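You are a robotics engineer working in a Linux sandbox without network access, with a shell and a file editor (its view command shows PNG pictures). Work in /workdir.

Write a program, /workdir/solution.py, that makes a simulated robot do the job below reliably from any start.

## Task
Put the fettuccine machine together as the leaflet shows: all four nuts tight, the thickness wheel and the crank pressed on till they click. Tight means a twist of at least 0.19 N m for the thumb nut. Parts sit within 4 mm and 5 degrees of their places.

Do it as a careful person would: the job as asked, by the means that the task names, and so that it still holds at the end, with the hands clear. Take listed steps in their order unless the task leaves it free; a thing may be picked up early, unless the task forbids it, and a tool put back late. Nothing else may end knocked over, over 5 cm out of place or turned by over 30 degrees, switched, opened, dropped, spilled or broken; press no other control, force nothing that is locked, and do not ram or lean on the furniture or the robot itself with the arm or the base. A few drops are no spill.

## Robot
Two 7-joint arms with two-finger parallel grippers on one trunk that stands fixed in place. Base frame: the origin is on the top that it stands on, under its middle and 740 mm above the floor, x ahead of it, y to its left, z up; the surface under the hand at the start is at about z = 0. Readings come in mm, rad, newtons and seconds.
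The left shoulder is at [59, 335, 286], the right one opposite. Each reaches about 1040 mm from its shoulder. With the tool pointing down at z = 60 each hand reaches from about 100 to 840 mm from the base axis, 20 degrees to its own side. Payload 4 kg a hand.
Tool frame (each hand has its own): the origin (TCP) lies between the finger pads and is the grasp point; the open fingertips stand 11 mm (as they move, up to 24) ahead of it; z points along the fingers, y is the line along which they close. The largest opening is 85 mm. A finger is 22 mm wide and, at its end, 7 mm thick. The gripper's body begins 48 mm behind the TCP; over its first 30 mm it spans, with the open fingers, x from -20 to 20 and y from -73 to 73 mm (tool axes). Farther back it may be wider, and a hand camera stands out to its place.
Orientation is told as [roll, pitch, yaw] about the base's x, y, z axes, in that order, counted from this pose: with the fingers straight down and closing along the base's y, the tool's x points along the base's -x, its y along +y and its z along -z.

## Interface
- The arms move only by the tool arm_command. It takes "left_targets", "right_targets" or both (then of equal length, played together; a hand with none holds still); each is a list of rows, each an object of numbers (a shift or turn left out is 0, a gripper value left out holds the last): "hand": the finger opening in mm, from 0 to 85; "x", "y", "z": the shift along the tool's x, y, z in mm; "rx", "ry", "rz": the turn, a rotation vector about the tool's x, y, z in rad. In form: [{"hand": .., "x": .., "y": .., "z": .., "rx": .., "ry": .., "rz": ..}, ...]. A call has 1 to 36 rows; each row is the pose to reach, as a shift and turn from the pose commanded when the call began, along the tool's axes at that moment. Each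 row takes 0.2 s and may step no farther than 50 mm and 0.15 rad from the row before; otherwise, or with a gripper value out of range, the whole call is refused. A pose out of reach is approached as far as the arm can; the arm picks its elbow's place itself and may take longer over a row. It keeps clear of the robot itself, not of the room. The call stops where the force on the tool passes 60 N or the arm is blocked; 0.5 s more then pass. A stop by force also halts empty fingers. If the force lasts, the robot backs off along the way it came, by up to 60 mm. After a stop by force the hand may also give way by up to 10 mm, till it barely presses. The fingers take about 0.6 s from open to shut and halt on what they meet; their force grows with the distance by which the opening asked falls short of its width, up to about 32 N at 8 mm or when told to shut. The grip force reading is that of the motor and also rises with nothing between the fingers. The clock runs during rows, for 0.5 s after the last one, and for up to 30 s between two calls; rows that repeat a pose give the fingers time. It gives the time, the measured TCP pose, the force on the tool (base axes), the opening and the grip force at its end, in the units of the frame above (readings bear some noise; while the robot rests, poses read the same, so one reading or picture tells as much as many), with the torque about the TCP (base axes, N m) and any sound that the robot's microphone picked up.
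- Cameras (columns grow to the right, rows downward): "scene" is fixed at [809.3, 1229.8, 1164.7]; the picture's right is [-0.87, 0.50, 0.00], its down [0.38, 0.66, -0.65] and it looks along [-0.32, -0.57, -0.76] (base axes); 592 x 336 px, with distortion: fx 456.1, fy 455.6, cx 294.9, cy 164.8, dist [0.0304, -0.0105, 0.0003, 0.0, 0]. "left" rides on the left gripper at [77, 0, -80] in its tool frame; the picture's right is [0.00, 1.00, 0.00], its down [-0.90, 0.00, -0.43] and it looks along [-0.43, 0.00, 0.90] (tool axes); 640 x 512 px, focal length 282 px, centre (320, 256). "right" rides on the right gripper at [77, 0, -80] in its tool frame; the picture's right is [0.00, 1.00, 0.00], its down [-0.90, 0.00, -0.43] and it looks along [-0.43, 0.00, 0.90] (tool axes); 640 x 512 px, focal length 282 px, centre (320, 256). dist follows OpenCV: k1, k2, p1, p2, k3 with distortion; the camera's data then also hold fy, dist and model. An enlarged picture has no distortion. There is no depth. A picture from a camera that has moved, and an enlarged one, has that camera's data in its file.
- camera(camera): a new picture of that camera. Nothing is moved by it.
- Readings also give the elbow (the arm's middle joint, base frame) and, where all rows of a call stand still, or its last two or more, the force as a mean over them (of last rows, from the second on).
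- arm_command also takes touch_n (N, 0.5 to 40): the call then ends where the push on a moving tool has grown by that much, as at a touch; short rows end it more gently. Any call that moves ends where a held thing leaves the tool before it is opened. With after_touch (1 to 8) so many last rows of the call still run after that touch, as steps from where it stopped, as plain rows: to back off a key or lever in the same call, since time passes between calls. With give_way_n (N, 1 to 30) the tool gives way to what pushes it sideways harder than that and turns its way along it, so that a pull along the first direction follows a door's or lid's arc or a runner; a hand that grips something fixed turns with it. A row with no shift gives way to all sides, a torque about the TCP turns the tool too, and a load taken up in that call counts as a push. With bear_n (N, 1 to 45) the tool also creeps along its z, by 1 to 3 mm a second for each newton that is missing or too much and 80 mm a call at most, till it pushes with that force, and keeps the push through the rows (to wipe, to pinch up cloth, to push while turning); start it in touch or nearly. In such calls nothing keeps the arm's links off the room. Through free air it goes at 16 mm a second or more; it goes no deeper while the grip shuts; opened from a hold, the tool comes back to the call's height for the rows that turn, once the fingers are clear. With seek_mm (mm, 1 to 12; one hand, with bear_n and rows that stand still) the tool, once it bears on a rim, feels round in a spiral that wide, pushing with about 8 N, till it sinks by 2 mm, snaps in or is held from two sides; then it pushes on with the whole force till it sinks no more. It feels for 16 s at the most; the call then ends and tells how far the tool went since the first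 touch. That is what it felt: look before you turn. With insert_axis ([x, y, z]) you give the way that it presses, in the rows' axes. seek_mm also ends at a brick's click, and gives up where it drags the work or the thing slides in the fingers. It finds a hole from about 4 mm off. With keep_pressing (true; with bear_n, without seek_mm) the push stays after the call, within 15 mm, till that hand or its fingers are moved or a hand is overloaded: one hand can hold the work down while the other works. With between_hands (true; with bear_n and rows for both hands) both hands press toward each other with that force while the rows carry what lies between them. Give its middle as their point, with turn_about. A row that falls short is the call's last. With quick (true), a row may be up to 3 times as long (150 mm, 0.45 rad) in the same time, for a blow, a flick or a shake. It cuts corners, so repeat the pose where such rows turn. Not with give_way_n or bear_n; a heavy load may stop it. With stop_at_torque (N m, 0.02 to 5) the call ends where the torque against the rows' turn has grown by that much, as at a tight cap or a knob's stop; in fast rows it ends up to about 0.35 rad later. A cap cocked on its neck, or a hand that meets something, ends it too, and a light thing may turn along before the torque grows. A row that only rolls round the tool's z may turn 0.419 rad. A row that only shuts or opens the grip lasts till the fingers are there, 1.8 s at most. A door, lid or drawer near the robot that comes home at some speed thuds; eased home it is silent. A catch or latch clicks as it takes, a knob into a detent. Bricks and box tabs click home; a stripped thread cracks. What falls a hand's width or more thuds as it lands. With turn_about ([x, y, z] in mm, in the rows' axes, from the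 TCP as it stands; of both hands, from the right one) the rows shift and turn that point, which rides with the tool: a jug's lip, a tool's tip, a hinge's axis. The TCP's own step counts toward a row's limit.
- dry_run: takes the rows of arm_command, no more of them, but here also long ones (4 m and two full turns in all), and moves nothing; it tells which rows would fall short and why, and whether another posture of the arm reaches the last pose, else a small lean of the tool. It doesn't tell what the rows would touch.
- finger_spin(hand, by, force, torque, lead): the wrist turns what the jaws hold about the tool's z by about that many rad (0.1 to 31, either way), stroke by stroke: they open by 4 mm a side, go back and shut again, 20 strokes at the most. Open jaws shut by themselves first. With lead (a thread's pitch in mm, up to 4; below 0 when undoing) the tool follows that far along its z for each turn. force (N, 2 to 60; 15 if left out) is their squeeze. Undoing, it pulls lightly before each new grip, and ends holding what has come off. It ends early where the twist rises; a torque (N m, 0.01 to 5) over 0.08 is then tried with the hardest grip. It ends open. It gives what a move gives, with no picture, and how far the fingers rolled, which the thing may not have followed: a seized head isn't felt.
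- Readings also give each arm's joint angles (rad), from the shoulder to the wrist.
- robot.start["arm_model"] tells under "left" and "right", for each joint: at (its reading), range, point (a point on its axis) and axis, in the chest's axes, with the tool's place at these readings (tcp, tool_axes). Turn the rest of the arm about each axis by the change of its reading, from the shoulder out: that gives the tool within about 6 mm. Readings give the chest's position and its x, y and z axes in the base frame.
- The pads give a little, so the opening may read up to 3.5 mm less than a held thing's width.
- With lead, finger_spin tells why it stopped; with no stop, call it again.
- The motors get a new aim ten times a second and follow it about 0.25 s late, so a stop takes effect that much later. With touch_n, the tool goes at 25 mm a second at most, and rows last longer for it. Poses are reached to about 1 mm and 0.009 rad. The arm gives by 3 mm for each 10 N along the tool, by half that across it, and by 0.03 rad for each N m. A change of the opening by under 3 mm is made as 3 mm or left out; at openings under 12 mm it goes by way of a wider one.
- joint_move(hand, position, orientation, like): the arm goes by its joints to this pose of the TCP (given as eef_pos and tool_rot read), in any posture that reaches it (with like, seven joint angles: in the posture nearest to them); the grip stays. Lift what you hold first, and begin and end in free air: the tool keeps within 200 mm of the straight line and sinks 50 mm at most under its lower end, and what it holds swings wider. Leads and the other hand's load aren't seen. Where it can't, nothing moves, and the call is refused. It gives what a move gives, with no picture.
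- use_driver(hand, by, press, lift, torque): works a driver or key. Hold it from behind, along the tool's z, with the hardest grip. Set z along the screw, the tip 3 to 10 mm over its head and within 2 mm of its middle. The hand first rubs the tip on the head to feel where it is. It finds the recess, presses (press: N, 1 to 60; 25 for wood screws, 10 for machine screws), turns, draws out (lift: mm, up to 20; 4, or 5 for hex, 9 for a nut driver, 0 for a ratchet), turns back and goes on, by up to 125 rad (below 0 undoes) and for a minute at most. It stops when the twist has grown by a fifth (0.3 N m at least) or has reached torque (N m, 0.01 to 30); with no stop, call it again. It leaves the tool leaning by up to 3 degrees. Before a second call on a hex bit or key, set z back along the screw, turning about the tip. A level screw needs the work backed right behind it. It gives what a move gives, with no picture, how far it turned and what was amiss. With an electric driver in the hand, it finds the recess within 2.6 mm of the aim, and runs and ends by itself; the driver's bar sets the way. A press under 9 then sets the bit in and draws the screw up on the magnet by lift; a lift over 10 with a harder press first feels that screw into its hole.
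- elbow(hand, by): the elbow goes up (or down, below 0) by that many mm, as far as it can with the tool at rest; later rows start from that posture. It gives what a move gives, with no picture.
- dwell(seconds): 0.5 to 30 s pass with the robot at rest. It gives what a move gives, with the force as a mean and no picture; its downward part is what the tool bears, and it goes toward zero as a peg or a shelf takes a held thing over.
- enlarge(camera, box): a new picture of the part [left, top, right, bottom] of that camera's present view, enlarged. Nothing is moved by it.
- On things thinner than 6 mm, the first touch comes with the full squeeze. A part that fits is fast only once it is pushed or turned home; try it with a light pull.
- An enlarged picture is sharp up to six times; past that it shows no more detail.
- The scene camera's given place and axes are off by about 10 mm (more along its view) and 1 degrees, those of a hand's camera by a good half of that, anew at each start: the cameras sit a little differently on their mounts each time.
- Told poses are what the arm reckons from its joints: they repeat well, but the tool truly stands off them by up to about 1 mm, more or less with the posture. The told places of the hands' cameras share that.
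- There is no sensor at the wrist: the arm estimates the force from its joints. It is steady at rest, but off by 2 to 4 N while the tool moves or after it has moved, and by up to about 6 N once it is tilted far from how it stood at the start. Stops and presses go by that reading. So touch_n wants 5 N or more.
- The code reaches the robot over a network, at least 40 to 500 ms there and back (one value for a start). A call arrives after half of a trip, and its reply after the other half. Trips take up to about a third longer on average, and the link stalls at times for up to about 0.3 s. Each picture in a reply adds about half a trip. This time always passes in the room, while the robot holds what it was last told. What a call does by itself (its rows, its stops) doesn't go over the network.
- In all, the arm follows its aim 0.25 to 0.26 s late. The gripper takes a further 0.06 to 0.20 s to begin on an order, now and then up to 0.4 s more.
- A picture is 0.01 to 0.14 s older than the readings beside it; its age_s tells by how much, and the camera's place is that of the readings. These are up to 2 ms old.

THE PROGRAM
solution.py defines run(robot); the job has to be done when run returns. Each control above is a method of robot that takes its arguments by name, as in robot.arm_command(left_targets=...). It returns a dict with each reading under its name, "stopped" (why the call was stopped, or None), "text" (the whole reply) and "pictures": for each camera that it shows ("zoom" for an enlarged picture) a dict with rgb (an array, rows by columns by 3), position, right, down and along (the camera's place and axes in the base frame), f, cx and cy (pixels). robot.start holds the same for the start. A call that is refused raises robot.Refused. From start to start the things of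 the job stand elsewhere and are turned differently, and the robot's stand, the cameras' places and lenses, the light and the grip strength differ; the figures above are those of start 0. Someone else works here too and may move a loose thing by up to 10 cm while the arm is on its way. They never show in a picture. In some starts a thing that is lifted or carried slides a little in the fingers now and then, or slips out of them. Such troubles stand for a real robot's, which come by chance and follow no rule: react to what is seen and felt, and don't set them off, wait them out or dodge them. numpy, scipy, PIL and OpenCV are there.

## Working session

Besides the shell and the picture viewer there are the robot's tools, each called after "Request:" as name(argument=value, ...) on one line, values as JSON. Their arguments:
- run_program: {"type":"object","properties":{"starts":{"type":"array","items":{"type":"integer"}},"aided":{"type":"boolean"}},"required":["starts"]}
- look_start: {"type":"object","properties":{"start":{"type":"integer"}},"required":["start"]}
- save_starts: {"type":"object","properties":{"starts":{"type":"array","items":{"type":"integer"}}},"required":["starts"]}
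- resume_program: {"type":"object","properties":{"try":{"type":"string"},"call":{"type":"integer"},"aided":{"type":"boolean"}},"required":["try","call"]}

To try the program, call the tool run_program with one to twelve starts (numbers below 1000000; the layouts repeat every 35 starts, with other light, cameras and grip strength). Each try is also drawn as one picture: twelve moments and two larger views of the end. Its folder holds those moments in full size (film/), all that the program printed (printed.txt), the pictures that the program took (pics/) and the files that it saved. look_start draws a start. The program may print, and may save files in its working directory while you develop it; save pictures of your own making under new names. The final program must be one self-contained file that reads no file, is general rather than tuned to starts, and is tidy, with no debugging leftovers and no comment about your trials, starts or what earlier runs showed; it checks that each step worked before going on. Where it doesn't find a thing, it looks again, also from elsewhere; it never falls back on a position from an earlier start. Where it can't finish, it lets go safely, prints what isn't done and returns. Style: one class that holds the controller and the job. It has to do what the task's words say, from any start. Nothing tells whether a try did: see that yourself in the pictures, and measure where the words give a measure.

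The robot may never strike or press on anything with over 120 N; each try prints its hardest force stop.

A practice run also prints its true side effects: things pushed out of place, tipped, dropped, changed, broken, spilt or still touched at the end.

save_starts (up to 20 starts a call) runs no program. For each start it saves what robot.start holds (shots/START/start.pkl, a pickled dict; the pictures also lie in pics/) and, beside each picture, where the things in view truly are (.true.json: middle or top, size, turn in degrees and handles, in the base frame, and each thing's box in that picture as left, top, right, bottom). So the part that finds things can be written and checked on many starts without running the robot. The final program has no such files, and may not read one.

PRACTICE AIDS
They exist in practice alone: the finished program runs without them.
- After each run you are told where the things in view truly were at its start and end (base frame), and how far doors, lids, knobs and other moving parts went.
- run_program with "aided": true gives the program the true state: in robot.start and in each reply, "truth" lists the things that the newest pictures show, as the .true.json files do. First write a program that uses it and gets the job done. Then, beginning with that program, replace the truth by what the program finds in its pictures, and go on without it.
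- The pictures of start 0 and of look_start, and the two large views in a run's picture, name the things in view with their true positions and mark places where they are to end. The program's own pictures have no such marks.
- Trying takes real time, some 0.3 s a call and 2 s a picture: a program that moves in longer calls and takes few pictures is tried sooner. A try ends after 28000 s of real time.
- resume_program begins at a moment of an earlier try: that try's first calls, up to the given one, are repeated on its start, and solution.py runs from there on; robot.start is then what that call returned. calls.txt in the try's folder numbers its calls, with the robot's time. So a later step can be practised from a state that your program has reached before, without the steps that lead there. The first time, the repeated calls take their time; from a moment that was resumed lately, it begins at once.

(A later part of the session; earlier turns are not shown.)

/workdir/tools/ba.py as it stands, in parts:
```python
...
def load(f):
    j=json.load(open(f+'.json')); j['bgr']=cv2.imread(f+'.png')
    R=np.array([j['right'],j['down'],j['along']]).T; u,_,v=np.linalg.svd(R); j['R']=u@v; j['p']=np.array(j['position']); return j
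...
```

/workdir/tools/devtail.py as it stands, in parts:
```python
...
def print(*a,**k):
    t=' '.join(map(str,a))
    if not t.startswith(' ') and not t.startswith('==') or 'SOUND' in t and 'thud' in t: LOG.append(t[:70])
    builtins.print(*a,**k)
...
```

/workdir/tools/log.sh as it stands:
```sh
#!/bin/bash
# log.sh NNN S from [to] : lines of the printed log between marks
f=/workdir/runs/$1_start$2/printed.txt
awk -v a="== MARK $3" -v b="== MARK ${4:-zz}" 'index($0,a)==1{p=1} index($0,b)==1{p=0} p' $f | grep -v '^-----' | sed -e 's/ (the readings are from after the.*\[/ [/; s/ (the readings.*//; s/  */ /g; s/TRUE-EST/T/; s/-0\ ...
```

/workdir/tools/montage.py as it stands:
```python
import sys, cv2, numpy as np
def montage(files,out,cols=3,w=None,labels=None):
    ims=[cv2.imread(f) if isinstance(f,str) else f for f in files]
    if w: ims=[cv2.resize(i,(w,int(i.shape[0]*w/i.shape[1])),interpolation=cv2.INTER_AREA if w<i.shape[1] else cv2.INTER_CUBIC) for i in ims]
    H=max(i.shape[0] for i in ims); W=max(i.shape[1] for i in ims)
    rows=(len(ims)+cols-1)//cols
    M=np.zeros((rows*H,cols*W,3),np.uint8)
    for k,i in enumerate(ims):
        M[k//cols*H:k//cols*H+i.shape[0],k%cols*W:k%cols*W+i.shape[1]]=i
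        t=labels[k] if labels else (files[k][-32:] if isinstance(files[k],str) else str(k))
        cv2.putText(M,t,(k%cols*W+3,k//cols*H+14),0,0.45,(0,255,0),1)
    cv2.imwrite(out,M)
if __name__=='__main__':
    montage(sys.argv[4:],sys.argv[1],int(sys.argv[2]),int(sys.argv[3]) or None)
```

```bash
cd /workdir && tools/log.sh 033 33 06 | head -110
```

```text
== MARK 06 bearing bar call 254 t 566.2
 v047 spot bearing bar 0.84 [306.9 562.9 3.5] [ 0 0 91.1] T [0.1 1.1 0.6] tilt 0
 hover [-0.2 -0.5 0.7 0 0 -0.1] z 4.3 ['0.79', '0.80']
 [268] feel left 3.1 pick [0.6, -2.4, 7.7]
 hover [ 0.3 0.2 0 0 0 0.2] z 4.2 ['0.82', '0.59']
 [278] feel left 3.3 pick [0.2, -1.5, 7.9]
 hover [0 0 0.2 0 0 0 ] z 4.4 ['0.82', '0.62']
 [288] feel left 3.0 pick [-0.6, -3.2, 6.8]
 v052 hand 0.75 [-0.3 -0.4 -3.3 0 -0.1 0.5] T [0.1 0.2 0.2] tilt 0 NOM [-0.5 -0.2 3.2]
 v053 hand 0.73 [-0.3 -0.1 -3.7 -0.4 -0.1 0.5] T [0.8 0 0.1] tilt 0 NOM [-0.9 -0.3 3.7]
 v054 inspect bearing bar 0.84 [-0.6 -1. -0.7 0.6 -0.1 0.1] T [1.1 0.7 0.3] tilt 0
== MARK 07 bearing bar call 308 t 677.0
 v055 spot bearing bar 0.76 [307.3 599.1 3.6] [0 0 90.4] T [-0.3 0.9 0.5] tilt 0
 hover [-0.2 -0.5 0.8 0 0 0 ] z 4.4 ['0.71', '0.78']
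 v058 hand 0.78 [-0.8 0.1 -0.6 0 -0.2 0.2] T [-0.9 1.2 -0.5] tilt 0 NOM [-0.9 -0.4 1.1]
 v058 frame True [-0.9 -1.5 0.1 0.1]
 v059 hand 0.73 [-0.7 0 -0.7 0.1 -0.2 0.3] T [-0.1 0.8 -0.6] tilt 0 NOM [ 0 -0.1 1.3]
 v059 frame True [-0.7 1.8 -0.2 0.3]
 [335] feel left 25.8 lower [0.7, -0.1, -1.9]
bearing bar: it does not go in
 v060 found frame [327. 338.5] 96.3
 v061 hand 0.76 [-0.8 0.1 -0.6 0.1 -0.1 0.5] T [-0.2 0.9 -0.4] tilt 0 NOM [-0.2 -0.1 1. ]
 v062 hand 0.73 [-0.8 0.2 -0.5 0.1 -0.1 0.5] T [ 0 0.7 -0.1] tilt 1 NOM [-0.1 0.1 0.6]
 v063 frame True [ 1.4 -0.4 -0.2 0.4]
 v063 inspect bearing bar 0.81 [-1.3 -0.3 0.4 0.6 0 -0.1] T [-0.7 -0.6 0.5] tilt 0
== MARK 08 thumb nut call 355 t 759.8
 v064 spot thumb nut 0.72 [483. 543.8 2.9] [0 0 0.] T [-1. 1.2 1.4] tilt 0
 hover [0 0.2 0.5 0 0 0 ] z 3.4 ['0.72', '0.56']
 v066 hand 0.50 [-0.2 -0.2 -1. 0 0 0 ] T [ 0.3 -0.9 1.8] tilt 0 NOM [ 1.2 -0.4 -0.8]
 v066 frame True [-1.1 1.5 0.2 -0.3]
 v067 hand 0.52 [-0.2 0 -0.9 -0.1 0 0 ] T [-0.1 -0.7 1.9] tilt 0 NOM [ 0.9 0.2 -0.9]
 [380] feel left 2.3 lower [0.1, 1.2, 1.6]
 v068 inspect thumb nut 0.76 [-0.1 1.3 4.1 -0.3 -0.1 0 ] T [-1.2 0.6 5.5] tilt 0
 [394] STOP finger_spin the twist at the wrist rose to the torque asked for [415.1 261.1 172.8]
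 tighten False [-173.0] [167.0] calls 8
 v069 inspect thumb nut 0.79 [ 0.2 -0.1 -0.2 0.1 -0.2 0 ] T [-0.6 1.1 -0.7] tilt 0
 tighten True [167.0] [146.0] calls 6
== MARK 09 thumb nut call 406 t 1085.1
 v070 spot thumb nut 0.82 [430 598.5 2.9] [0 0 0.] T [0 1.5 1.4] tilt 0
 hover [ 0.3 0.2 0.7 0 0 0 ] z 3.6 ['0.76', '0.47']
 v072 hand 0.57 [-0.1 0 -0.8 0 0 0 ] T [0.1 0.1 1.3] tilt 1 NOM [ 0.1 -0.2 -0.5]
 v072 frame True [ 1.4 -1.1 0 0.1]
 v073 hand 0.50 [0 0.2 -0.3 -0.1 0 0 ] T [-0.2 0 0.5] tilt 1 NOM [0 0.4 -0.2]
 v074 inspect thumb nut 0.78 [ 0.1 0.7 3.6 -0.2 -0.1 0 ] T [-0.6 0.8 5.2] tilt 0
 [446] STOP finger_spin the twist at the wrist rose to the torque asked for [238.5 417.6 165.9]
 tighten False [-174.0] [167.0] calls 8
 v075 inspect thumb nut 0.77 [-0.1 -0.1 -0.1 0.1 0 0 ] T [-0.6 0.8 -0.7] tilt 0
 tighten True [167.0] [145.0] calls 6
== MARK 10 thumb nut call 458 t 1409.5
 v076 spot thumb nut 0.68 [430.9 543.3 3.1] [0 0 -0.] T [-0.9 1.7 1.2] tilt 0
 hover [-0.1 0.5 0.4 0 0 0 ] z 3.5 ['0.61', '0.53']
thumb nut: the fingers did not close on it as meant
 v078 spot thumb nut 0.80 [363.4 538.4 2.7] [0 0 0.] T [0.6 1.6 1.6] tilt 0
 hover [ 0.5 0.5 1.3 0 0 0 ] z 4.1 ['0.74', '0.47']
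 v080 hand 0.59 [-0.2 -0.1 -1. 0 0 0 ] T [ 0.4 -0.4 1.3] tilt 1 NOM [ 0.6 -0.5 -0.2]
 v080 frame True [-0.1 1.5 -0.2 0 ]
 v081 hand 0.53 [-0.1 0.1 -0.7 0 0 0 ] T [-0.1 -0.7 1.2] tilt 1 NOM [ 0.8 0.3 -0.5]
 [501] feel left 3.5 lower [-0.3, -1.0, 1.0]
thumb nut: it does not go in
 v082 found frame [327. 338.] 96.2
 v083 hand 0.57 [-0.2 0 -1.1 0 0 0 ] T [-0.4 -0.9 1.8] tilt 0 NOM [ 1. 0.5 -0.7]
 v084 hand 0.54 [-0.2 0.2 -1.4 -0.1 0 0 ] T [ 0.2 -0.4 1.2] tilt 0 NOM [0.6 0 0.2]
 [515] feel left 2.5 lower [-0.2, 3.1, 6.2]
 v085 inspect thumb nut 0.78 [ 0.1 0.8 3.8 -0.2 0.2 0 ] T [-0.5 0.9 5.3] tilt 0
 [529] STOP finger_spin the twist at the wrist rose to the torque asked for [255.8 244.1 165.4]
 tighten False [173.0] [145.0] calls 8
 v086 inspect thumb nut 0.78 [-0.1 0.1 -0.2 0 0.1 0 ] T [-0.1 0.9 -1.1] tilt 0
 tighten True [145.0] [131.0] calls 6
== MARK 11 thumb nut call 541 t 1808.9
 v087 spot thumb nut 0.71 [482.2 599.6 3.2] [ 0 0 -0.] T [-0.2 0.4 1.1] tilt 0
 v088 spot thumb nut 0.68 [482.5 598.6 3.3] [ 0 0 -0.] T [-0.5 1.4 1. ] tilt 0
 hover [ 0.1 0.2 0.5 0 0 0 ] z 3.7 ['0.66', '0.56']
 v090 hand 0.52 [-0.2 0 -1.2 0 0 0 ] T [-0.2 -0.5 0.8] tilt 1 NOM [0.6 0.3 0.4]
 v090 frame True [-2. -0.6 -0.2 -0.2]
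 v091 hand 0.49 [-0.1 0.1 -1. -0.1 0 0 ] T [ 0.3 -0.4 0.5] tilt 0 NOM [ 0.6 -0.1 0.5]
 v092 inspect thumb nut 0.78 [-0.2 1.4 1.4 -0.3 0.1 0 ] T [0.1 0.2 5.1] tilt 0
 [586] STOP finger_spin the twist at the wrist rose to the torque asked for [397.3 433.8 167.6]
 tighten False [-173.0] [146.0] calls 8
 v093 inspect thumb nut 0.81 [ 0.1 -0.1 -0.2 0.2 0 0 ] T [ 0.2 1.5 -0.9] tilt 0
 [597] STOP finger_spin it turns too hard, or the strokes slip, at about 0.64 N m [397.1 433.3 169. ]
 tighten True [146.0] [132.0] calls 6
== MARK 12 thickness wheel call 598 t 2126.8
 v094 spot thickness wheel 0.89 [440.6 787.7 3. ] [0 0 -0.] T [-0.6 1.3 0.9] tilt 0
 hover [ 0.1 0.3 0.8 0 0 0 ] z 3.8 ['0.83', '0.65']
 v096 hand 0.49 [-0.4 -0.2 -0.9 -0.1 0 0 ] T [0.5 0.3 0.6] tilt 1 NOM [ 0.1 -0.7 0.2]
 v096 frame True [ 1.2 1.8 -0.2 0 ]
 v097 hand 0.48 [-0.4 -0.1 -1.1 -0.1 0 0 ] T [0 0.1 0.6] tilt 0 NOM [ 0.3 -0.1 0.4]
 v098 inspect thickness wheel 0.81 [ 0.1 -1.7 -0.4 0.2 -0.1 0 ] T [1.8 1.1 1.5] tilt 0
 [640] SOUND ['heard: snap']
 trace 0.0/7 0.1/12 0.2/15 0.3/20 1.1/20 1.1/12 1.0/5 -0.2/0
 press True 8 [0.5, 0.8, 0.1] [0.0, 0.2, -0.1] opening 0.0 moved [ 0.7 -0.1 0.2]
== MARK 13 feed chute call 644 t 2219.1
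 v099 spot feed chute 0.59 [262.9 10.1 9.8] [-1.4 -1.4 89.2] T [-1.1 2.4 -2.6] tilt 3
 hover [ 1.2 0.7 -2.3 0 0 0.1] z 7.5 ['0.64', '0.57']
 v102 hand 0.18 [-4.7 4.5 -4.9 -0.6 5.3 4.4] T [-22.4 -9.3 -5.3] tilt 30 NOM [-14.1 9.7 26.7]
 v102 frame True [ 0.9 -1.3 0 0.1]
 v103 hand 0.23 [-4.7 2.7 -4.9 -1.8 5.5 4.4] T [-23.6 -6.4 -4.8] tilt 29 NOM [-13.8 9.1 26.3]
 v104 inspect feed chute 0.09 [-0.1 -0.8 -0.3 0.7 -0.2 0 ] T [ -7.1 -5.7 -109.4] tilt 105
feed chute: it does not sit in its place
 v105 spot feed chute 0.27 [290.5 432.1 136.1] [ -4.5 83.3 -153.4] T [ -66.1 -56. -106.5] tilt 105
 v106 spot feed chute 0.24 [178.8 307.2 4.9] [-36.4 28.5 -72.3] T [ 2.2 4.6 12.1] tilt 105
 v107 spot feed chute 0.18 [314. 128.4 2.6] [ -1.2 22.7 -172.6] T [-88. 233.5 -7.7] tilt 105
 v108 spot feed chute 0.25 [293.8 432.1 137.5] [ -4.5 83.3 -153.4] T [ -69.4 -56. -107.9] tilt 105
 v109 spot feed chute 0.00 [420 300 0.] [0 0 0.] T [-190 -3.4 -13.7] tilt 105
 v110 spot feed chute 0.37 [184.4 308.3 19.9] [-48.3 37.2 -68.6] T [-5.1 2.3 9.7] tilt 105
feed chute: the fingers do not get at it
 v111 found frame [326.8 338.3] 96.0
 v112 spot feed chute 0.27 [250.7 298.7 121.6] [ -4.9 -0.3 -74.7] T [ -49.1 15.1 -133.6] tilt 105
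 v113 spot feed chute 0.42 [183.6 307.6 14. ] [-48.4 37.1 -68.3] T [-4.2 2.8 15.6] tilt 105
feed chute: the fingers do not get at it
```

```bash
cd /workdir && ls runs/033_start33 | sed -n '/v09[89]/p;/v10[0-6]/p' | grep png; python3 tools/montage.py tmp/m.png 3 520 runs/033_start33/v099*.png runs/033_start33/v100*.png runs/033_start33/v101*.png runs/033_start33/v102*.png runs/033_start33/v104*.png runs/033_start33/v106*.png; grep -n "chute" runs/033_start33/printed.txt | head -8; python3 - <<'E'
import pickle,glob
for f in sorted(glob.glob('runs/033_start33/v*.pkl'))[:106]:
    d=pickle.load(open(f,'rb'))
    for t in d['truth']:
        if 'chute' in t['name']:
            k=(tuple(t['centre']),t['yaw'],t['tilt'])
            if k!=globals().get('last'): print(f[-22:],k)
            last=k
E
```

```text
v098_inspect.png
v099_find.png
v100_pick.png
v101_grips_true.png
v102_aim.png
v103_aim.png
v104_inspect.png
v105_find.png
v106_find.png
12:  v016 spot feed chute 0.69 [262.2  10.9   6.8] [-1.4 -1.4 89. ] TRUE-EST [-0.4  1.6  0.3] tilt 2
134:== MARK 13 feed chute call 644 t 2219.1
135:  v099 spot feed chute 0.59 [262.9  10.1   9.8] [-1.4 -1.4 89.2] TRUE-EST [-1.1  2.4 -2.6] tilt 3
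140:  v104 inspect feed chute 0.09 [-0.1 -0.8 -0.3  0.7 -0.2  0. ] TRUE-EST [  -7.1   -5.7 -109.4] tilt 105
141:feed chute: it does not sit in its place
142:  v105 spot feed chute 0.27 [290.5 432.1 136.1] [  -4.5   83.3 -153.4] TRUE-EST [ -66.1  -56.  -106.5] tilt 105
143:  v106 spot feed chute 0.24 [178.8 307.2   4.9] [-36.4  28.5 -72.3] TRUE-EST [ 2.2  4.6 12.1] tilt 105
144:  v107 spot feed chute 0.18 [314.  128.4   2.6] [  -1.2   22.7 -172.6] TRUE-EST [-88.  233.5  -7.7] tilt 105
33/v001_find_frame.pkl ((233.0, 13.0, 51.0), 89.0, 2)
33/v019_grips_true.pkl ((233.0, 13.0, 51.0), 89.0, 3)
33/v101_grips_true.pkl ((233.0, 12.0, 51.0), 89.0, 3)
3_start33/v102_aim.pkl ((208.0, 317.0, 205.0), 108.0, 30)
3_start33/v103_aim.pkl ((214.0, 324.0, 187.0), 103.0, 29)
art33/v104_inspect.pkl ((230.0, 324.0, 31.0), 106.0, 105)
```

View /workdir/tmp/m.png

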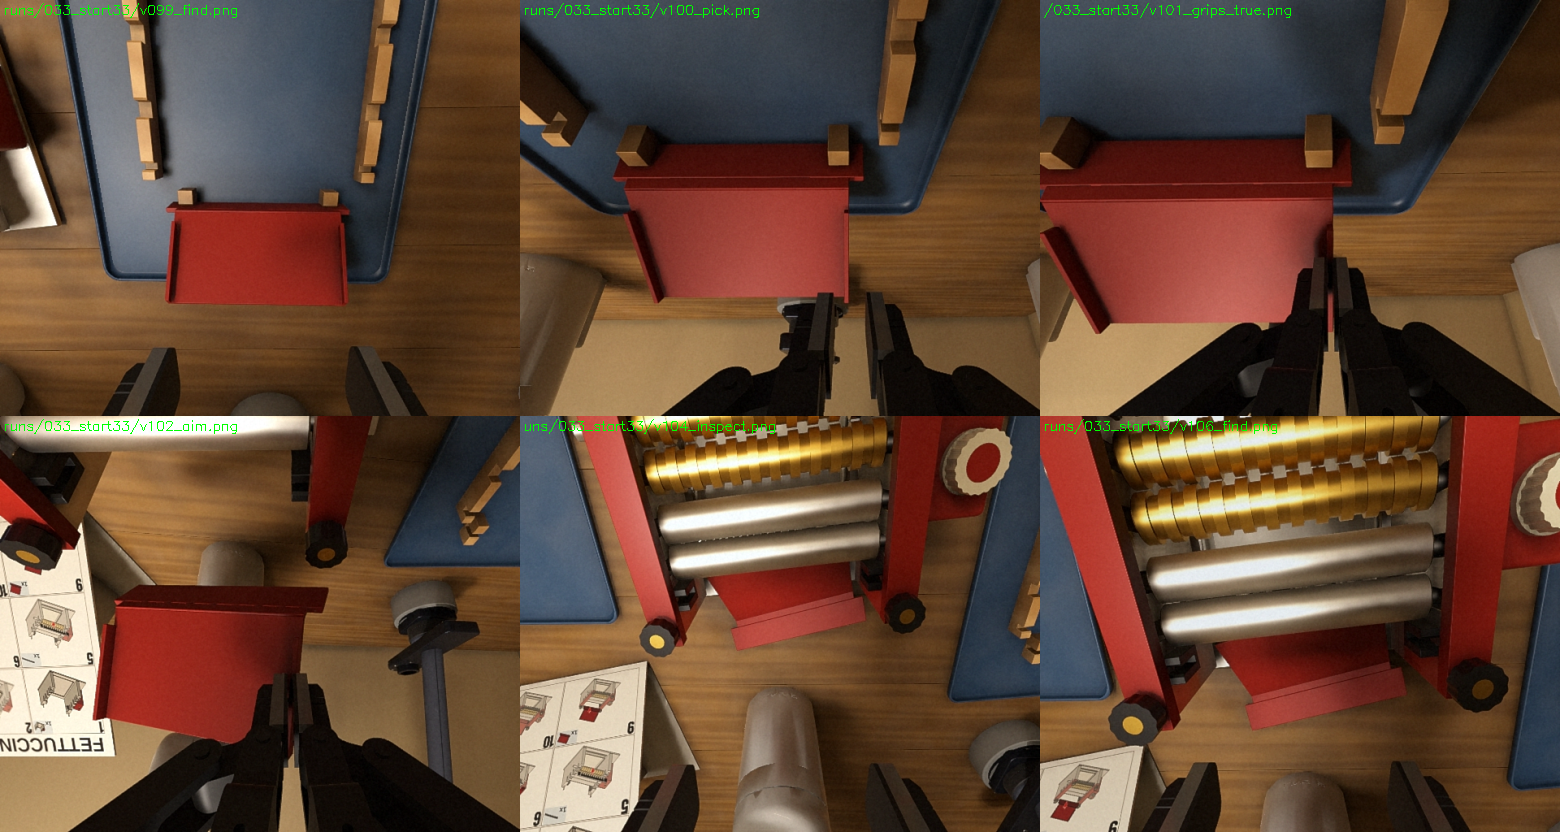

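```bash
cd /workdir && cat > tmp/t2.py <<'E'
import re,glob,collections,numpy as np
np.set_printoptions(precision=2,suppress=True,linewidth=200)
R=collections.defaultdict(list)
for f in sorted(glob.glob('runs/03[0123]_start*/printed.txt')):
    part=None
    for l in open(f):
        m=re.match(r'== MARK \d+ (.*) call',l)
        if m: part=m[1].split()[-1]
        m=re.match(r'\s+(v\d+) hand ([\d.]+) \[(.*?)\] TRUE-EST \[(.*?)\] tilt (\d+) NOM \[(.*?)\]',l)
        if m: R[part].append((f[5:-12],m[1],float(m[2]),np.array(m[3].split(),float),np.array(m[4].split(),float),int(m[5]),np.array(m[6].split(),float)))
for p,l in R.items():
    s=np.array([x[2] for x in l]); e=np.array([np.linalg.norm(x[4]) for x in l])
    print(p,len(l),'score pct',np.percentile(s,[0,2,5,25,50]),'err pct',np.percentile(e,[50,90,98,100]))
    for x in l:
        if np.linalg.norm(x[4])>(3.2 if p in('chute','crank','roller') else 2.4) and not (p=='nut' and x[0].startswith('033')) or x[2]<0.33: print('    ',*x)
E
python3 tmp/t2.py | cut -c1-170
```

```text
dish 82 score pct [0.25 0.27 0.45 0.57 0.64] err pct [ 1.34  3.07 29.5  30.67]
     030_start4 v014 0.61 [ 0.9  0.3 -3.9  0.3 -0.  -0.5] [ 0.6 -0.2  3. ] 0 [-0.8 -0.3  0.8]
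     030_start7 v012 0.27 [ 0.2 -0.1  0.3  0.2 -0.  -0.1] [-1.4 30.1 -1.4] 1 [-30.3  -0.4  -2.6]
     030_start7 v013 0.25 [-0.6 -0.2  0.5  0.1  0.   0.2] [-1.9 30.6 -0.9] 1 [-29.9  -0.1  -3.2]
     030_start7 v015 0.29 [ 0.3 -0.2 -0.1  0.1 -0.  -0. ] [-1.5 28.9  0.6] 5 [-29.   -0.3  -4.1]
     030_start7 v016 0.26 [ 1.  -0.1 -3.9  0.4 -0.  -0.3] [-1.8 28.8  3.7] 6 [-29.7   0.2  -3.4]
     030_start9 v011 0.55 [-1.5 -0.2 -3.1 -0.2  0.   0.6] [-0.5 -0.4  2.7] 1 [1.9 0.3 0.6]
     031_start13 v012 0.5 [-0.7 -0.4 -0.5 -0.5  0.   0.1] [-0.8 -2.6 -0.2] 0 [3.2 0.4 1.1]
     031_start13 v013 0.51 [-0.6 -0.5 -0.2 -0.5  0.   0.1] [-0.3 -2.6  0.3] 0 [ 3.2 -0.3  0.3]
     031_start24 v012 0.45 [ 0.9 -0.1 -3.   0.1  0.  -0.4] [-0.1 -0.2  2.5] 1 [-0.8  0.1  0.4]
     031_start7 v013 0.51 [ 0.4 -0.2 -3.3 -0.1 -0.   0.1] [ 0.3 -2.5  2.9] 0 [ 2.1 -0.3  0.6]
     031_start7 v014 0.5 [ 0.5 -0.4 -3.3 -0.1 -0.   0.1] [ 0.2 -2.4  2.6] 0 [ 1.7 -0.4  1. ]
     032_start17 v018 0.61 [-0.3  0.2  0.8  0.2 -0.   0.2] [ 0.2 -0.5 -2.8] 3 [0.5 0.1 2. ]
     032_start17 v019 0.65 [-0.2 -0.   0.4 -0.  -0.   0.3] [-0.3 -0.9 -2.5] 4 [0.9 0.3 2.2]
     032_start2 v014 0.69 [-0.3 -0.  -3.2 -0.3  0.   0.2] [0.3 0.8 2.6] 0 [-0.5 -0.3  0.5]
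     032_start22 v013 0.65 [ 0.4  0.  -3.  -0.3 -0.   0.1] [ 0.9  0.4 -2.9] 3 [-1.6 -0.8  5.8]
     032_start22 v014 0.63 [ 0.   0.1 -3.  -0.6 -0.   0.2] [ 0.9 -0.3 -3.5] 4 [-0.6 -0.8  6.4]
     032_start8 v013 0.64 [-0.3 -0.4 -3.  -0.2  0.   0.2] [-0.7  0.2  2.5] 0 [0.1 0.4 0.5]
     033_start0 v012 0.58 [ 0.8 -0.2 -3.4 -0.2 -0.  -0.2] [-0.9 -0.7  2.8] 0 [-0.3  0.8  0.6]
     033_start3 v012 0.47 [-2.6  0.2 -0.4 -0.5  0.  -0.3] [0.3 3.5 0.2] 1 [-0.9  0.1  0.1]
     033_start4 v014 0.64 [ 0.1 -0.3 -3.6 -0.5  0.  -0.1] [ 0.  -0.4 -2.9] 3 [-0.6 -0.2  6.5]
     033_start5 v012 0.46 [-0.5  0.2  0.6 -0.   0.  -0.1] [ 1.5  1.6 -1.2] 1 [-1.3 -1.1  0.4]
roller 310 score pct [0.32 0.37 0.43 0.53 0.59] err pct [0.87 1.41 2.03 3.99]
     031_start7 v027 0.32 [-0.  -0.5 -1.8 -0.   0.3  0.2] [-0.6  1.6  1.6] 90 [ 1.7 -0.   0.2]
     032_start18 v026 0.56 [ 0.  -0.1  0.8 -0.  -0.3 -0.1] [ 0.3  3.6 -1.7] 90 [-3.7 -0.3  0.9]
     032_start18 v027 0.54 [ 0.3  0.4  0.3  0.  -0.3 -0.1] [ 0.3  3.6 -0.4] 90 [-3.9  0.2  0.1]
comb 80 score pct [0.51 0.56 0.59 0.65 0.7 ] err pct [1.1  2.6  4.95 7.13]
     031_start24 v050 0.66 [-2.5 -0.5 -7.7 -0.6  4.2 -0.1] [-0.3 -1.7  3.8] 2 [2.6 0.2 3.7]
     031_start32 v046 0.74 [-1.7 -0.5 -5.8 -0.9  4.7  0.6] [-1.2 -0.   5.9] 8 [ 0.8  0.9 -0.1]
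     031_start32 v047 0.59 [-2.   0.2 -3.  -0.3  4.9  0.3] [-0.6 -0.9  3.7] 4 [ 1.6  0.8 -0.7]
     031_start34 v045 0.74 [-0.   0.4 -2.7  0.6  0.1  0.1] [ 0.5 -0.8  2.8] 0 [ 0.8 -0.2 -0.1]
     032_start12 v048 0.7 [-1.7 -0.5 -5.7 -0.5  4.8 -0.4] [-0.4  2.1  6.8] 0 [-1.4  0.1 -1.1]
     032_start22 v049 0.67 [ 1.3  0.5 -3.3 -0.2 -4.1 -0. ] [1.  0.2 3.4] 1 [-0.6 -0.4 -0.1]
     033_start0 v043 0.7 [ 3.1  0.   0.4 -0.  -0.2 -0. ] [-0.6 -2.5  0.4] 0 [-0.6  0.9 -0.8]
     033_start25 v045 0.66 [-3.  -0.9  0.2 -1.   0.   0.1] [-0.7  2.5  0.1] 0 [ 0.6  0.1 -0.3]
     033_start29 v044 0.51 [-3.2  0.9  0.   0.3  0.5  0.1] [ 0.6  3.2 -1.4] 0 [-0.1  0.5  1.4]
bar 158 score pct [0.52 0.6  0.65 0.71 0.74] err pct [0.94 1.57 1.88 2.32]
nut 206 score pct [0.17 0.31 0.33 0.44 0.48] err pct [1.03 2.12 3.72 5.03]
     031_start6 v080 0.35 [ 0.1  0.1  0.4 -0.   0.  -0. ] [ 0.4  0.6 -2.4] 0 [-0.7 -0.3  2.1]
     031_start6 v081 0.44 [ 0.1  0.3  0.5 -0.1  0.  -0. ] [ 0.7  0.4 -2.6] 0 [-0.5 -0.4  2.2]
     032_start18 v099 0.44 [ 0.   0.3 -0.1 -0.   0.  -0. ] [0.5 2.  1.4] 1 [ 2.1  0.2 -1.3]
     033_start23 v067 0.27 [-0.  -0.2 -0.1  0.   0.   0. ] [ 0.6  0.6 -0.3] 1 [-0.5 -0.7  0.4]
     033_start23 v076 0.26 [-0.  -0.2 -0.3  0.   0.   0. ] [0.2 0.  0.3] 0 [-0.  -0.4 -0. ]
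     033_start23 v079 0.31 [-0.  -0.2 -0.3  0.   0.   0. ] [ 0.4 -0.   0.2] 0 [ 0.  -0.6  0.1]
     033_start23 v089 0.32 [-0.  -0.2 -0.4  0.   0.   0. ] [ 0.2 -0.2  0.3] 1 [ 0.3 -0.4  0.1]
     033_start29 v061 0.32 [-0.   0.3 -0.2 -0.   0.  -0. ] [-0.2 -0.4  0.6] 1 [ 0.4  0.5 -0.3]
     033_start29 v079 0.22 [ 0.1  0.2  0.8  0.   0.  -0. ] [-0.6 -0.6  1.3] 0 [ 0.6  0.7 -2.1]
     033_start29 v080 0.17 [ 0.1  0.1  0.8  0.  -0.  -0. ] [-0.4  0.2  0.8] 0 [-0.2  0.5 -1.6]
     033_start31 v081 0.32 [ 0.1  0.3  1.   0.  -0.   0. ] [-0.1 -0.1  0.8] 1 [ 0.   0.4 -1.8]
wheel 76 score pct [0.36 0.39 0.41 0.51 0.58] err pct [0.9  1.74 2.34 2.58]
     031_start6 v090 0.41 [ 0.1  0.3  0.5 -0.1  0.  -0. ] [ 0.5  0.4 -2.5] 1 [-0.5 -0.1  2. ]
     031_start9 v073 0.64 [ 0.1 -0.2 -4.9  0.2  0.  -0. ] [-1.2 -2.   0.8] 0 [1.9 1.  4. ]
chute 74 score pct [0.18 0.22 0.29 0.69 0.73] err pct [ 0.96  5.36 20.1  24.92]
     030_start5 v080 0.46 [-0.7  0.5 -1.3  1.   0.2 -0.5] [-2.5 -0.4 -3.5] 3 [1.3 0.8 4.6]
     030_start5 v081 0.42 [-1.   0.9 -2.   0.6  0.7 -0.1] [-1.8 -0.6 -2.8] 3 [1.3 1.1 4.8]
     030_start5 v084 0.41 [-0.6 -4.2  1.5 -3.7  0.6 -0.1] [-3.6 -1.3 -4.9] 5 [1.8 1.7 5.3]
     030_start5 v085 0.36 [-0.5 -4.2  1.2 -3.7  0.5 -0.1] [-3.1 -1.7 -3.8] 3 [2.1 2.  4.4]
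     030_start9 v081 0.46 [-0.1  1.2 -1.4  1.3  0.2 -0.2] [-3.7 -0.9 -2.4] 2 [-0.8  1.3  4.9]
     030_start9 v082 0.42 [-0.1  0.6 -0.6  0.7 -0.  -0.2] [-4.3 -0.9 -3.2] 3 [-0.9  1.6  5.4]
     030_start9 v085 0.4 [-0.6 -0.5 -0.7 -0.2  0.5 -0.2] [-5.5 -2.1 -4.3] 5 [-0.3  2.9  7. ]
     030_start9 v086 0.32 [-0.6 -0.8 -0.5 -0.3  0.4 -0.4] [-5.1 -1.1 -4. ] 4 [-0.1  1.9  6.3]
     031_start11 v082 0.22 [-1.   1.8 -0.7  0.2  1.1  1.1] [-14.4  -2.    0.3] 36 [-11.9   0.9  10.9]
     031_start11 v083 0.22 [-1.2  1.4 -0.4 -0.3  1.2  1.1] [-14.1  -1.4   1. ] 36 [-12.1   0.6  10.2]
     033_start33 v102 0.18 [-4.7  4.5 -4.9 -0.6  5.3  4.4] [-22.4  -9.3  -5.3] 30 [-14.1   9.7  26.7]
     033_start33 v103 0.23 [-4.7  2.7 -4.9 -1.8  5.5  4.4] [-23.6  -6.4  -4.8] 29 [-13.8   9.1  26.3]
crank 78 score pct [0.34 0.35 0.36 0.47 0.53] err pct [2.36 4.6  5.35 6.91]
     031_start21 v082 0.53 [ 0.   0.8 -0.2 -0.3 -0.2  0.1] [-1.6  0.8 -4.8] 90 [-1.7 -0.8  4. ]
     031_start21 v083 0.61 [-0.   1.5 -0.2 -4.4 -0.3  0.2] [-1.3  0.5 -3.5] 90 [-1.2 -0.6  4.4]
     032_start10 v101 0.47 [-0.4  1.1 -0.2 -0.5 -0.  -0. ] [-2.9 -0.4 -1.5] 90 [-3.   0.6  0.7]
     032_start14 v123 0.47 [-0.3 -7.7  0.  14.2  0.2  0.5] [1.6 0.6 5. ] 90 [-1.6 -0.  -3.9]
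     032_start14 v124 0.42 [-0.2  0.1 -0.  -0.1 -0.1 -0.1] [-1.   0.4  4.6] 90 [-1.2  0.4 -4.7]
     032_start14 v126 0.52 [-0.5 -8.3  0.  14.3  0.3  0.6] [1.7 1.1 4.2] 90 [-1.6  0.2 -3.5]
     032_start14 v127 0.53 [-0.2 -7.4 -0.4 14.1  0.   0.2] [-0.9 -0.   4.9] 90 [-0.6 -0.1 -4. ]
     032_start14 v129 0.48 [-0.3 -7.2 -0.3 14.1  0.1  0.4] [-0.5 -0.   5.4] 89 [-1.  -0.3 -4. ]
     032_start14 v130 0.47 [-0.2  0.4  0.  -0.3 -0.2 -0.2] [-1.5 -0.3  3.6] 90 [-0.  -0.2 -3.8]
     032_start14 v137 0.5 [-0.4 -8.7 -0.2 14.7  0.3  0.7] [2.4 1.  4. ] 90 [-2.4  0.1 -3.3]
     032_start14 v138 0.44 [-0.1 -0.5 -0.3 -0.1 -0.2 -0.2] [-0.1 -0.1  3.4] 89 [-1.8 -0.  -3.7]
     032_start14 v140 0.45 [-0.  -8.3 -0.2 14.5  0.2  0.5] [1.7 0.5 4.2] 90 [-1.7  0.1 -3.4]
     032_start14 v141 0.46 [-0.3 -0.3 -0.2 -0.2 -0.2 -0.2] [-0.   0.3  3.9] 90 [-1.9  0.2 -4. ]
     032_start14 v143 0.38 [-0.1  0.  -0.  -0.1 -0.1 -0.1] [1.  0.7 3.9] 90 [-1.8  0.6 -3.8]
     032_start14 v144 0.46 [-0.6  4.6 -0.1 -4.3  0.3  0.5] [1.6 0.6 6.7] 90 [-2.8 -0.4 -3.8]
     032_start14 v151 0.35 [-0.2 -1.9  0.1  4.4 -0.1 -0.2] [ 1.3 -0.   3.4] 90 [-1.5 -0.3 -2.6]
     032_start14 v152 0.36 [-0.2 -2.   0.1  4.3 -0.1 -0.1] [ 0.9 -0.2  3.8] 90 [-1.6 -0.4 -3.1]
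     032_start14 v155 0.35 [-0.2 -3.8  0.2  9.   0.   0. ] [ 0.8 -0.   3.3] 90 [-1.  -0.3 -1.4]
     032_start16 v098 0.57 [ 0.1  0.1 -0.2 -0.2 -0.4 -0.2] [-3.9 -1.1 -0.1] 90 [-3.9  0.2  0.3]
     032_start16 v099 0.55 [ 0.1  1.  -0.3 -0.4 -0.3 -0.1] [-4.2 -1.5 -1. ] 90 [-4.4  0.6  0.3]
     033_start0 v098 0.58 [-0.2  0.7 -0.4 -0.1 -0.4 -0.1] [-2.9 -0.5 -1.3] 90 [-3.   0.2  0.7]
     033_start0 v099 0.59 [-0.5  0.  -0.7  4.1 -0.5 -0.2] [-2.5 -0.6 -2.5] 90 [-2.7  0.5  0.2]
```

```bash
cd /workdir && tools/log.sh 033 20 06 08; echo ======; tools/log.sh 033 23 08 13 | grep -v "tighten\|STOP\|spot\|hover"; echo =====; tools/log.sh 033 31 06 08
```

```text
== MARK 06 bearing bar call 234 t 503.3
 v045 spot bearing bar 0.88 [255. 493.5 3.6] [ 0 0 89.1] T [0 0.5 0.5] tilt 0
 hover [ 0.3 -0.1 0.6 0 0 0 ] z 4.3 ['0.84', '0.85']
 v048 hand 0.74 [ 0.4 0 -0.2 0.1 0.1 -0.1] T [ 0.6 -0.1 0 ] tilt 0 NOM [ 0.6 -0.4 0.2]
 v049 hand 0.75 [ 0.4 0.1 -0.1 0.2 0.1 -0.1] T [ 0.2 -0.4 0.2] tilt 0 NOM [ 0.1 0 -0.1]
 v050 inspect bearing bar 0.78 [-0.6 -0.2 0.1 0.7 0.7 0 ] T [-1.1 -0.7 0.2] tilt 0
== MARK 07 bearing bar call 267 t 557.3
 v051 spot bearing bar 0.89 [256. 549. 3.3] [0 0 89.1] T [0 0 0.8] tilt 0
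 hover [0 0.1 0.3 0 0 0 ] z 3.6 ['0.89', '0.81']
 v054 hand 0.79 [ 0.3 0.3 -0.3 0.1 0.1 0.3] T [-0.7 -0.3 0 ] tilt 0 NOM [-0.9 0 0.3]
 v055 hand 0.74 [ 0.3 0.4 -0.2 0.1 0.1 0.2] T [-0.9 -0.1 -0.1] tilt 0 NOM [-1.2 0 0.2]
 v056 inspect bearing bar 0.81 [-0.6 -0.1 3.2 -1.4 -0.1 0.1] T [-0.4 -1.3 0.8] tilt 0
bearing bar: it does not sit in its place
 v057 spot bearing bar 0.86 [358. 401.9 123.7] [ 0 0 84.9] T [0 -0.9 1.4] tilt 0
 hover [-0.7 0.1 2.3 0 0 0 ] z 125.9 ['0.81', '0.79']
 v060 hand 0.80 [ 0.3 0.1 -0.9 -0.1 0.1 0 ] T [ 0.6 0.3 -0.1] tilt 1 NOM [ 0.5 -0.6 1. ]
 v061 hand 0.79 [ 0.2 0 -0.7 0 0 0 ] T [ 0.4 -0.5 -0.8] tilt 0 NOM [0.5 0.3 1.5]
 v062 inspect bearing bar 0.79 [-0.1 -0.6 1. 0.2 0.2 0 ] T [ 0.1 -1.2 0.4] tilt 0
======
== MARK 08 thumb nut call 312 t 684.0
 v060 hand 0.40 [-0.1 -0.3 -0.9 0 0 0 ] T [ 0.1 -0.7 0.6] tilt 0 NOM [ 0.8 -0.4 0.3]
 v061 hand 0.47 [-0.1 -0.2 -1. 0.1 0 0 ] T [-0.1 -0.9 0.2] tilt 0 NOM [ 1. -0.1 0.8]
 v062 inspect thumb nut 0.70 [0 0.8 3.8 -0.1 0.1 0 ] T [0 0 5.4] tilt 0
 v063 inspect thumb nut 0.75 [ 0.3 0 0 0.2 0.1 0 ] T [0 1.1 -0.5] tilt 0
== MARK 09 thumb nut call 363 t 1016.1
 v066 hand 0.37 [ 0.1 -0.3 0.1 0.1 0 0 ] T [0.5 0.7 0.2] tilt 0 NOM [-0.8 -0.8 -0.3]
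 v067 hand 0.27 [0 -0.2 -0.1 0 0 0 ] T [ 0.6 0.6 -0.3] tilt 1 NOM [-0.5 -0.7 0.4]
 v068 inspect thumb nut 0.74 [ 0.3 1.5 1.6 -0.3 0.1 0 ] T [0.1 0.9 5.4] tilt 0
 v069 inspect thumb nut 0.75 [ 0.3 0 -0.3 0.1 0.2 0 ] T [ 0.4 1.2 -0.7] tilt 0
== MARK 10 thumb nut call 415 t 1351.5
 v072 hand 0.34 [0 -0.2 -0.3 0 0 0 ] T [0.4 0.4 0.6] tilt 0 NOM [-0.4 -0.6 -0.3]
 v073 hand 0.36 [0 -0.2 -0.4 0.1 0 0 ] T [ 0.6 -0.2 0.4] tilt 1 NOM [ 0.2 -0.8 0 ]
 [441] feel left 3.7 lower [-0.8, -0.1, -0.4]
thumb nut: it does not go in
 v074 found frame [340.3 334.6] 91.3
 v075 hand 0.40 [ 0 -0.2 -0.2 0.1 0 0 ] T [ 0.4 0.4 -0.3] tilt 0 NOM [-0.4 -0.7 0.5]
 v076 hand 0.26 [0 -0.2 -0.3 0 0 0 ] T [0.2 0 0.3] tilt 0 NOM [0 -0.4 0 ]
 [455] feel left 4.4 lower [-1.2, -1.1, -0.4]
thumb nut: it does not go in
 v077 found frame [340.4 334.3] 91.4
 v078 hand 0.40 [0 -0.2 -0.6 0.1 0 0 ] T [-0.1 -0.4 -0.2] tilt 0 NOM [ 0.4 -0.1 0.8]
 v079 hand 0.31 [0 -0.2 -0.3 0 0 0 ] T [ 0.4 0 0.2] tilt 0 NOM [ 0 -0.6 0.1]
 [469] feel left 4.7 lower [-0.9, -0.4, 0.6]
thumb nut: it does not go in
 v080 found frame [340.2 334.5] 91.4
 v083 hand 0.42 [ 0.3 -0.2 -1.5 0.1 0 0 ] T [-0.1 -0.9 1. ] tilt 0 NOM [ 0.7 -0.1 0.5]
 v084 hand 0.41 [0 -0.1 -0.5 0.1 0 0 ] T [0.2 0.4 0.3] tilt 1 NOM [-0.3 -0.3 0.2]
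 v085 inspect thumb nut 0.74 [ 0 1.6 1.7 -0.3 0.1 0 ] T [-0.2 0.7 5.6] tilt 0
 v086 inspect thumb nut 0.76 [0 0.2 -0.1 0.1 0.2 0 ] T [-0.3 0.6 0.3] tilt 0
== MARK 11 thumb nut call 531 t 1851.6
 v089 hand 0.32 [0 -0.2 -0.4 0 0 0 ] T [ 0.2 -0.2 0.3] tilt 1 NOM [ 0.3 -0.4 0.1]
 v090 hand 0.33 [0 -0.2 -0.5 0.1 0 0 ] T [ 0.3 -0.3 0.4] tilt 1 NOM [ 0.3 -0.6 0.1]
 v091 inspect thumb nut 0.70 [ 0.1 0.7 3.7 0 0.1 0 ] T [-0.7 1.1 5. ] tilt 0
 v092 inspect thumb nut 0.71 [ 0.1 -0.1 -0.1 0.2 0.1 0 ] T [-0.8 1.2 -0.9] tilt 0
== MARK 12 thickness wheel call 582 t 2185.9
 v095 hand 0.45 [-0.3 -0.7 -1.5 0 0 0 ] T [-0.5 -1.2 1.2] tilt 0 NOM [ 1.5 -0.2 0.2]
 v095 frame True [ 1.2 -0.4 -0.3 0 ]
 v096 hand 0.48 [-0.1 -0.2 -1. 0.2 0 0 ] T [ 0.6 -0.7 0.5] tilt 0 NOM [ 0.8 -0.8 0.5]
 [608] feel left 6.8 lower [-1.8, 0.1, 1.3]
thickness wheel: it does not go in
 v097 found frame [340.1 334.4] 91.3
 v098 hand 0.46 [-0.1 -0.6 -1. 0 0 0 ] T [ 0.5 -0.1 0.9] tilt 0 NOM [ 0.3 -1.1 0 ]
 v099 hand 0.46 [-0.2 -0.3 -1.3 0.2 0 0 ] T [-0.4 -0.3 0.4] tilt 0 NOM [0.5 0.1 0.9]
 v100 inspect thickness wheel 0.73 [ 0.1 -1.2 -0.1 0.5 -0.2 0 ] T [2.3 0.7 1.4] tilt 0
 [638] SOUND ['heard: snap']
 trace 0.1/3 0.1/6 0.2/8 0.3/13 0.4/16 1.2/19 1.2/11 1.2/4
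 press True 8 [-2.7, -0.2, 3.8] [-1.9, 2.0, 2.6] opening 0.0 moved [ 0 0.1 -1.2]
=====
== MARK 06 bearing bar call 234 t 508.4
 v045 spot bearing bar 0.91 [307.2 599.5 3.2] [ 0 0 90.2] T [-0.2 0.5 0.9] tilt 0
 hover [-0.3 -0.1 1. 0 0 0.1] z 4.2 ['0.89', '0.78']
 [251] STOP arm_command stopped in row 5 (left hand): the held thing left the tool; the commanded pose is now the measured one [307.7 598.7 72. ]
bearing bar: it slipped out of the fingers
 v048 spot bearing bar 0.85 [307.3 544.1 3.1] [ 0 0 90.2] T [-0.3 0.9 1. ] tilt 0
 hover [ 0.3 -0.1 0.8 0 0 0.1] z 3.9 ['0.84', '0.47']
 v051 hand 0.74 [-0.6 0 -0.1 0.1 -0.1 0.2] T [-0.3 1.2 0.5] tilt 0 NOM [-0.4 -0.5 -0.4]
 v052 hand 0.76 [-0.6 0 -1.6 0.8 -0.1 0.2] T [-0.1 0.5 1.5] tilt 0 NOM [0 0.1 0.2]
 v053 inspect bearing bar 0.77 [-0.6 -0.4 -0.3 0.5 -0.2 -0.1] T [ 0.4 -0.1 0.6] tilt 0
== MARK 07 bearing bar call 286 t 603.4
 v054 spot bearing bar 0.90 [307.2 601.1 3.4] [ 0 0 90.2] T [-0.2 0.9 0.7] tilt 0
 hover [0 0.1 0.1 0 0 0 ] z 3.5 ['0.90', '0.77']
 v057 hand 0.75 [-0.9 -0.1 0.7 0.4 -0.2 0.1] T [-0.1 1. 0.1] tilt 0 NOM [ 0 0 -0.8]
 v058 hand 0.79 [-0.7 0.2 0.7 0.3 -0.3 0.1] T [0 1.2 0.5] tilt 0 NOM [-0.2 -0.5 -1.2]
 v059 inspect bearing bar 0.75 [-0.5 -0.4 -0.5 -0.1 -0.1 -0.1] T [0.7 0.7 0.6] tilt 0
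```

```bash
cd /workdir && ls runs/033_start5/v10[0-3]*png shots/5/pics/; python3 tools/montage.py tmp/m.png 3 560 shots/5/pics/*scene.png runs/033_start5/v101*.png runs/033_start5/v102*.png runs/033_start5/v090*.png runs/033_start3/v087*.png runs/033_start5/v069*.png; grep -h "hand" runs/03[23]_start*/printed.txt >/dev/null; for s in 0 4 20 23 25 27 28 29 31; do tools/log.sh 033 $s 13 14 | grep "hand\|feel\|inspect" | tr '\n' ' ' | cut -c1-330; echo; done
```

```text
runs/033_start5/v100_find.png
runs/033_start5/v101_find.png
runs/033_start5/v102_find.png
runs/033_start5/v103_find.png

shots/5/pics/:
000_left.json
000_left.png
000_left.true.json
000_right.json
000_right.png
000_right.true.json
000_scene.json
000_scene.png
000_scene.true.json
 v092 hand 0.73 [-1.4 -0.1 -1.4 -0.6 1.2 0.7] T [-0.9 -0.2 0.5] tilt 2 NOM [-0.2 0.9 1.8]  v093 hand 0.78 [-1.2 0.2 -1.5 -0.4 1.3 0.8] T [-0.1 -0.3 0.9] tilt 0 NOM [0 0.9 1. ]  v094 inspect feed chute 0.82 [-0.7 -0.2 1.1 -1.7 0.1 0 ] T [-1.8 -0.3 0.7] tilt 2 

 v096 hand 0.79 [-1.3 -0.7 -0.3 -1.1 1.2 0.2] T [-0.1 0.1 1. ] tilt 2 NOM [-0.3 0.3 0.1]  v097 hand 0.77 [-1.1 -0.3 -0.5 -1.1 1.3 0.2] T [0.6 0.3 0.3] tilt 0 NOM [ 0.5 -0.2 0.5]  v098 inspect feed chute 0.83 [-0.4 -0.3 1.6 -1.8 0.3 0 ] T [-0.5 0.3 0.4] tilt 2 

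 v095 hand 0.78 [-0.9 0.5 -1.4 -0.4 1.2 0.7] T [ 0.2 -0.2 0.1] tilt 2 NOM [0.6 0.5 1.5]  v096 hand 0.78 [-0.8 0.4 -1.5 -0.6 1.3 0.8] T [-0.2 -0.4 0 ] tilt 0 NOM [0.4 0.7 2. ]  v097 inspect feed chute 0.82 [-0.2 -0.2 1. -1.7 0 0 ] T [-1.5 -0.3 0.1] tilt 2 

 v104 hand 0.76 [-0.8 0.6 -0.6 -0.5 1. 0.6] T [ 0.5 0.2 -0.3] tilt 1 NOM [0.3 0.1 1.2]  v105 hand 0.71 [-0.7 0.6 -1.3 -0.6 1.3 0.8] T [0.5 0.3 0.4] tilt 1 NOM [ 0.3 -0.1 1.3]  v106 inspect feed chute 0.73 [-0.2 0.1 0.5 -1.6 0.2 0.1] T [-1.3 -0.1 0.2] tilt 2 

 v092 hand 0.72 [-1.1 2. -2.4 -0.2 1.1 0.8] T [-0.4 -0.4 0.7] tilt 1 NOM [-0.7 1.1 3. ]  v093 hand 0.71 [-1.3 2.7 -2.5 -0.1 1.4 1. ] T [0.4 0.2 0.3] tilt 1 NOM [-0.3 0.5 3.2]  v094 inspect feed chute 0.80 [-1.1 -0.1 0.7 -1.6 -0.2 0.1] T [-1.8 -0.7 0.2] tilt 2 

 v092 hand 0.78 [-3.6 6.4 -6.1 1.7 3.5 3.1] T [ 0.5 0.4 -0.5] tilt 4 NOM [0.4 1.8 7.5]  v093 hand 0.77 [-3.4 6.4 -6.1 1.6 3.6 3.2] T [ 0.2 0 -0.5] tilt 1 NOM [0.2 2.1 7.8]  v094 inspect feed chute 0.80 [-0.6 -0.3 1.8 -1.6 0 -0.1] T [-0.3 0.1 0.5] tilt 2 

 v091 hand 0.73 [-0.8 0.6 -0.7 -0.5 0.5 -0.1] T [0.2 0.1 0.9] tilt 1 NOM [-0.6 0.2 0.6]  v092 hand 0.74 [-1.3 0.1 -0.5 -0.7 1. 0.3] T [-0.2 0.3 1. ] tilt 1 NOM [-0.8 0.4 0.5]  [601] feel left 1.6 lower [-5.0, -0.5, 4.6]  v093 inspect feed chute 0.75 [-1.1 -0.1 1.4 -1.6 0.1 0 ] T [-1.3 -0.4 0.8] tilt 2 

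 v091 hand 0.64 [-1.7 2.7 -2.2 -0.2 1.5 1.2] T [0.4 0.2 0.5] tilt 2 NOM [-0.7 0.9 3. ]  v092 hand 0.62 [-1.5 2.9 -2.5 -0.3 1.7 1.6] T [0.7 0.5 0.7] tilt 1 NOM [-0.6 0.3 3.1]  v093 inspect feed chute 0.70 [-0.9 0 0.8 -1.5 -0.3 0 ] T [-2.1 -0.7 0.6] tilt 2 

 v092 hand 0.77 [-1.1 2.3 -1.5 -0.1 0.9 0.9] T [0.5 0.9 0.4] tilt 1 NOM [-0.6 -0.1 2.1]  v093 hand 0.75 [-1.2 2.8 -1.6 -0.1 1.1 1. ] T [0.6 1. 0.6] tilt 1 NOM [-1. -0.1 2.4]  v094 inspect feed chute 0.81 [-0.8 -0.1 1. -1.7 -0.1 0 ] T [-1. 0.1 0.5] tilt 2 
```

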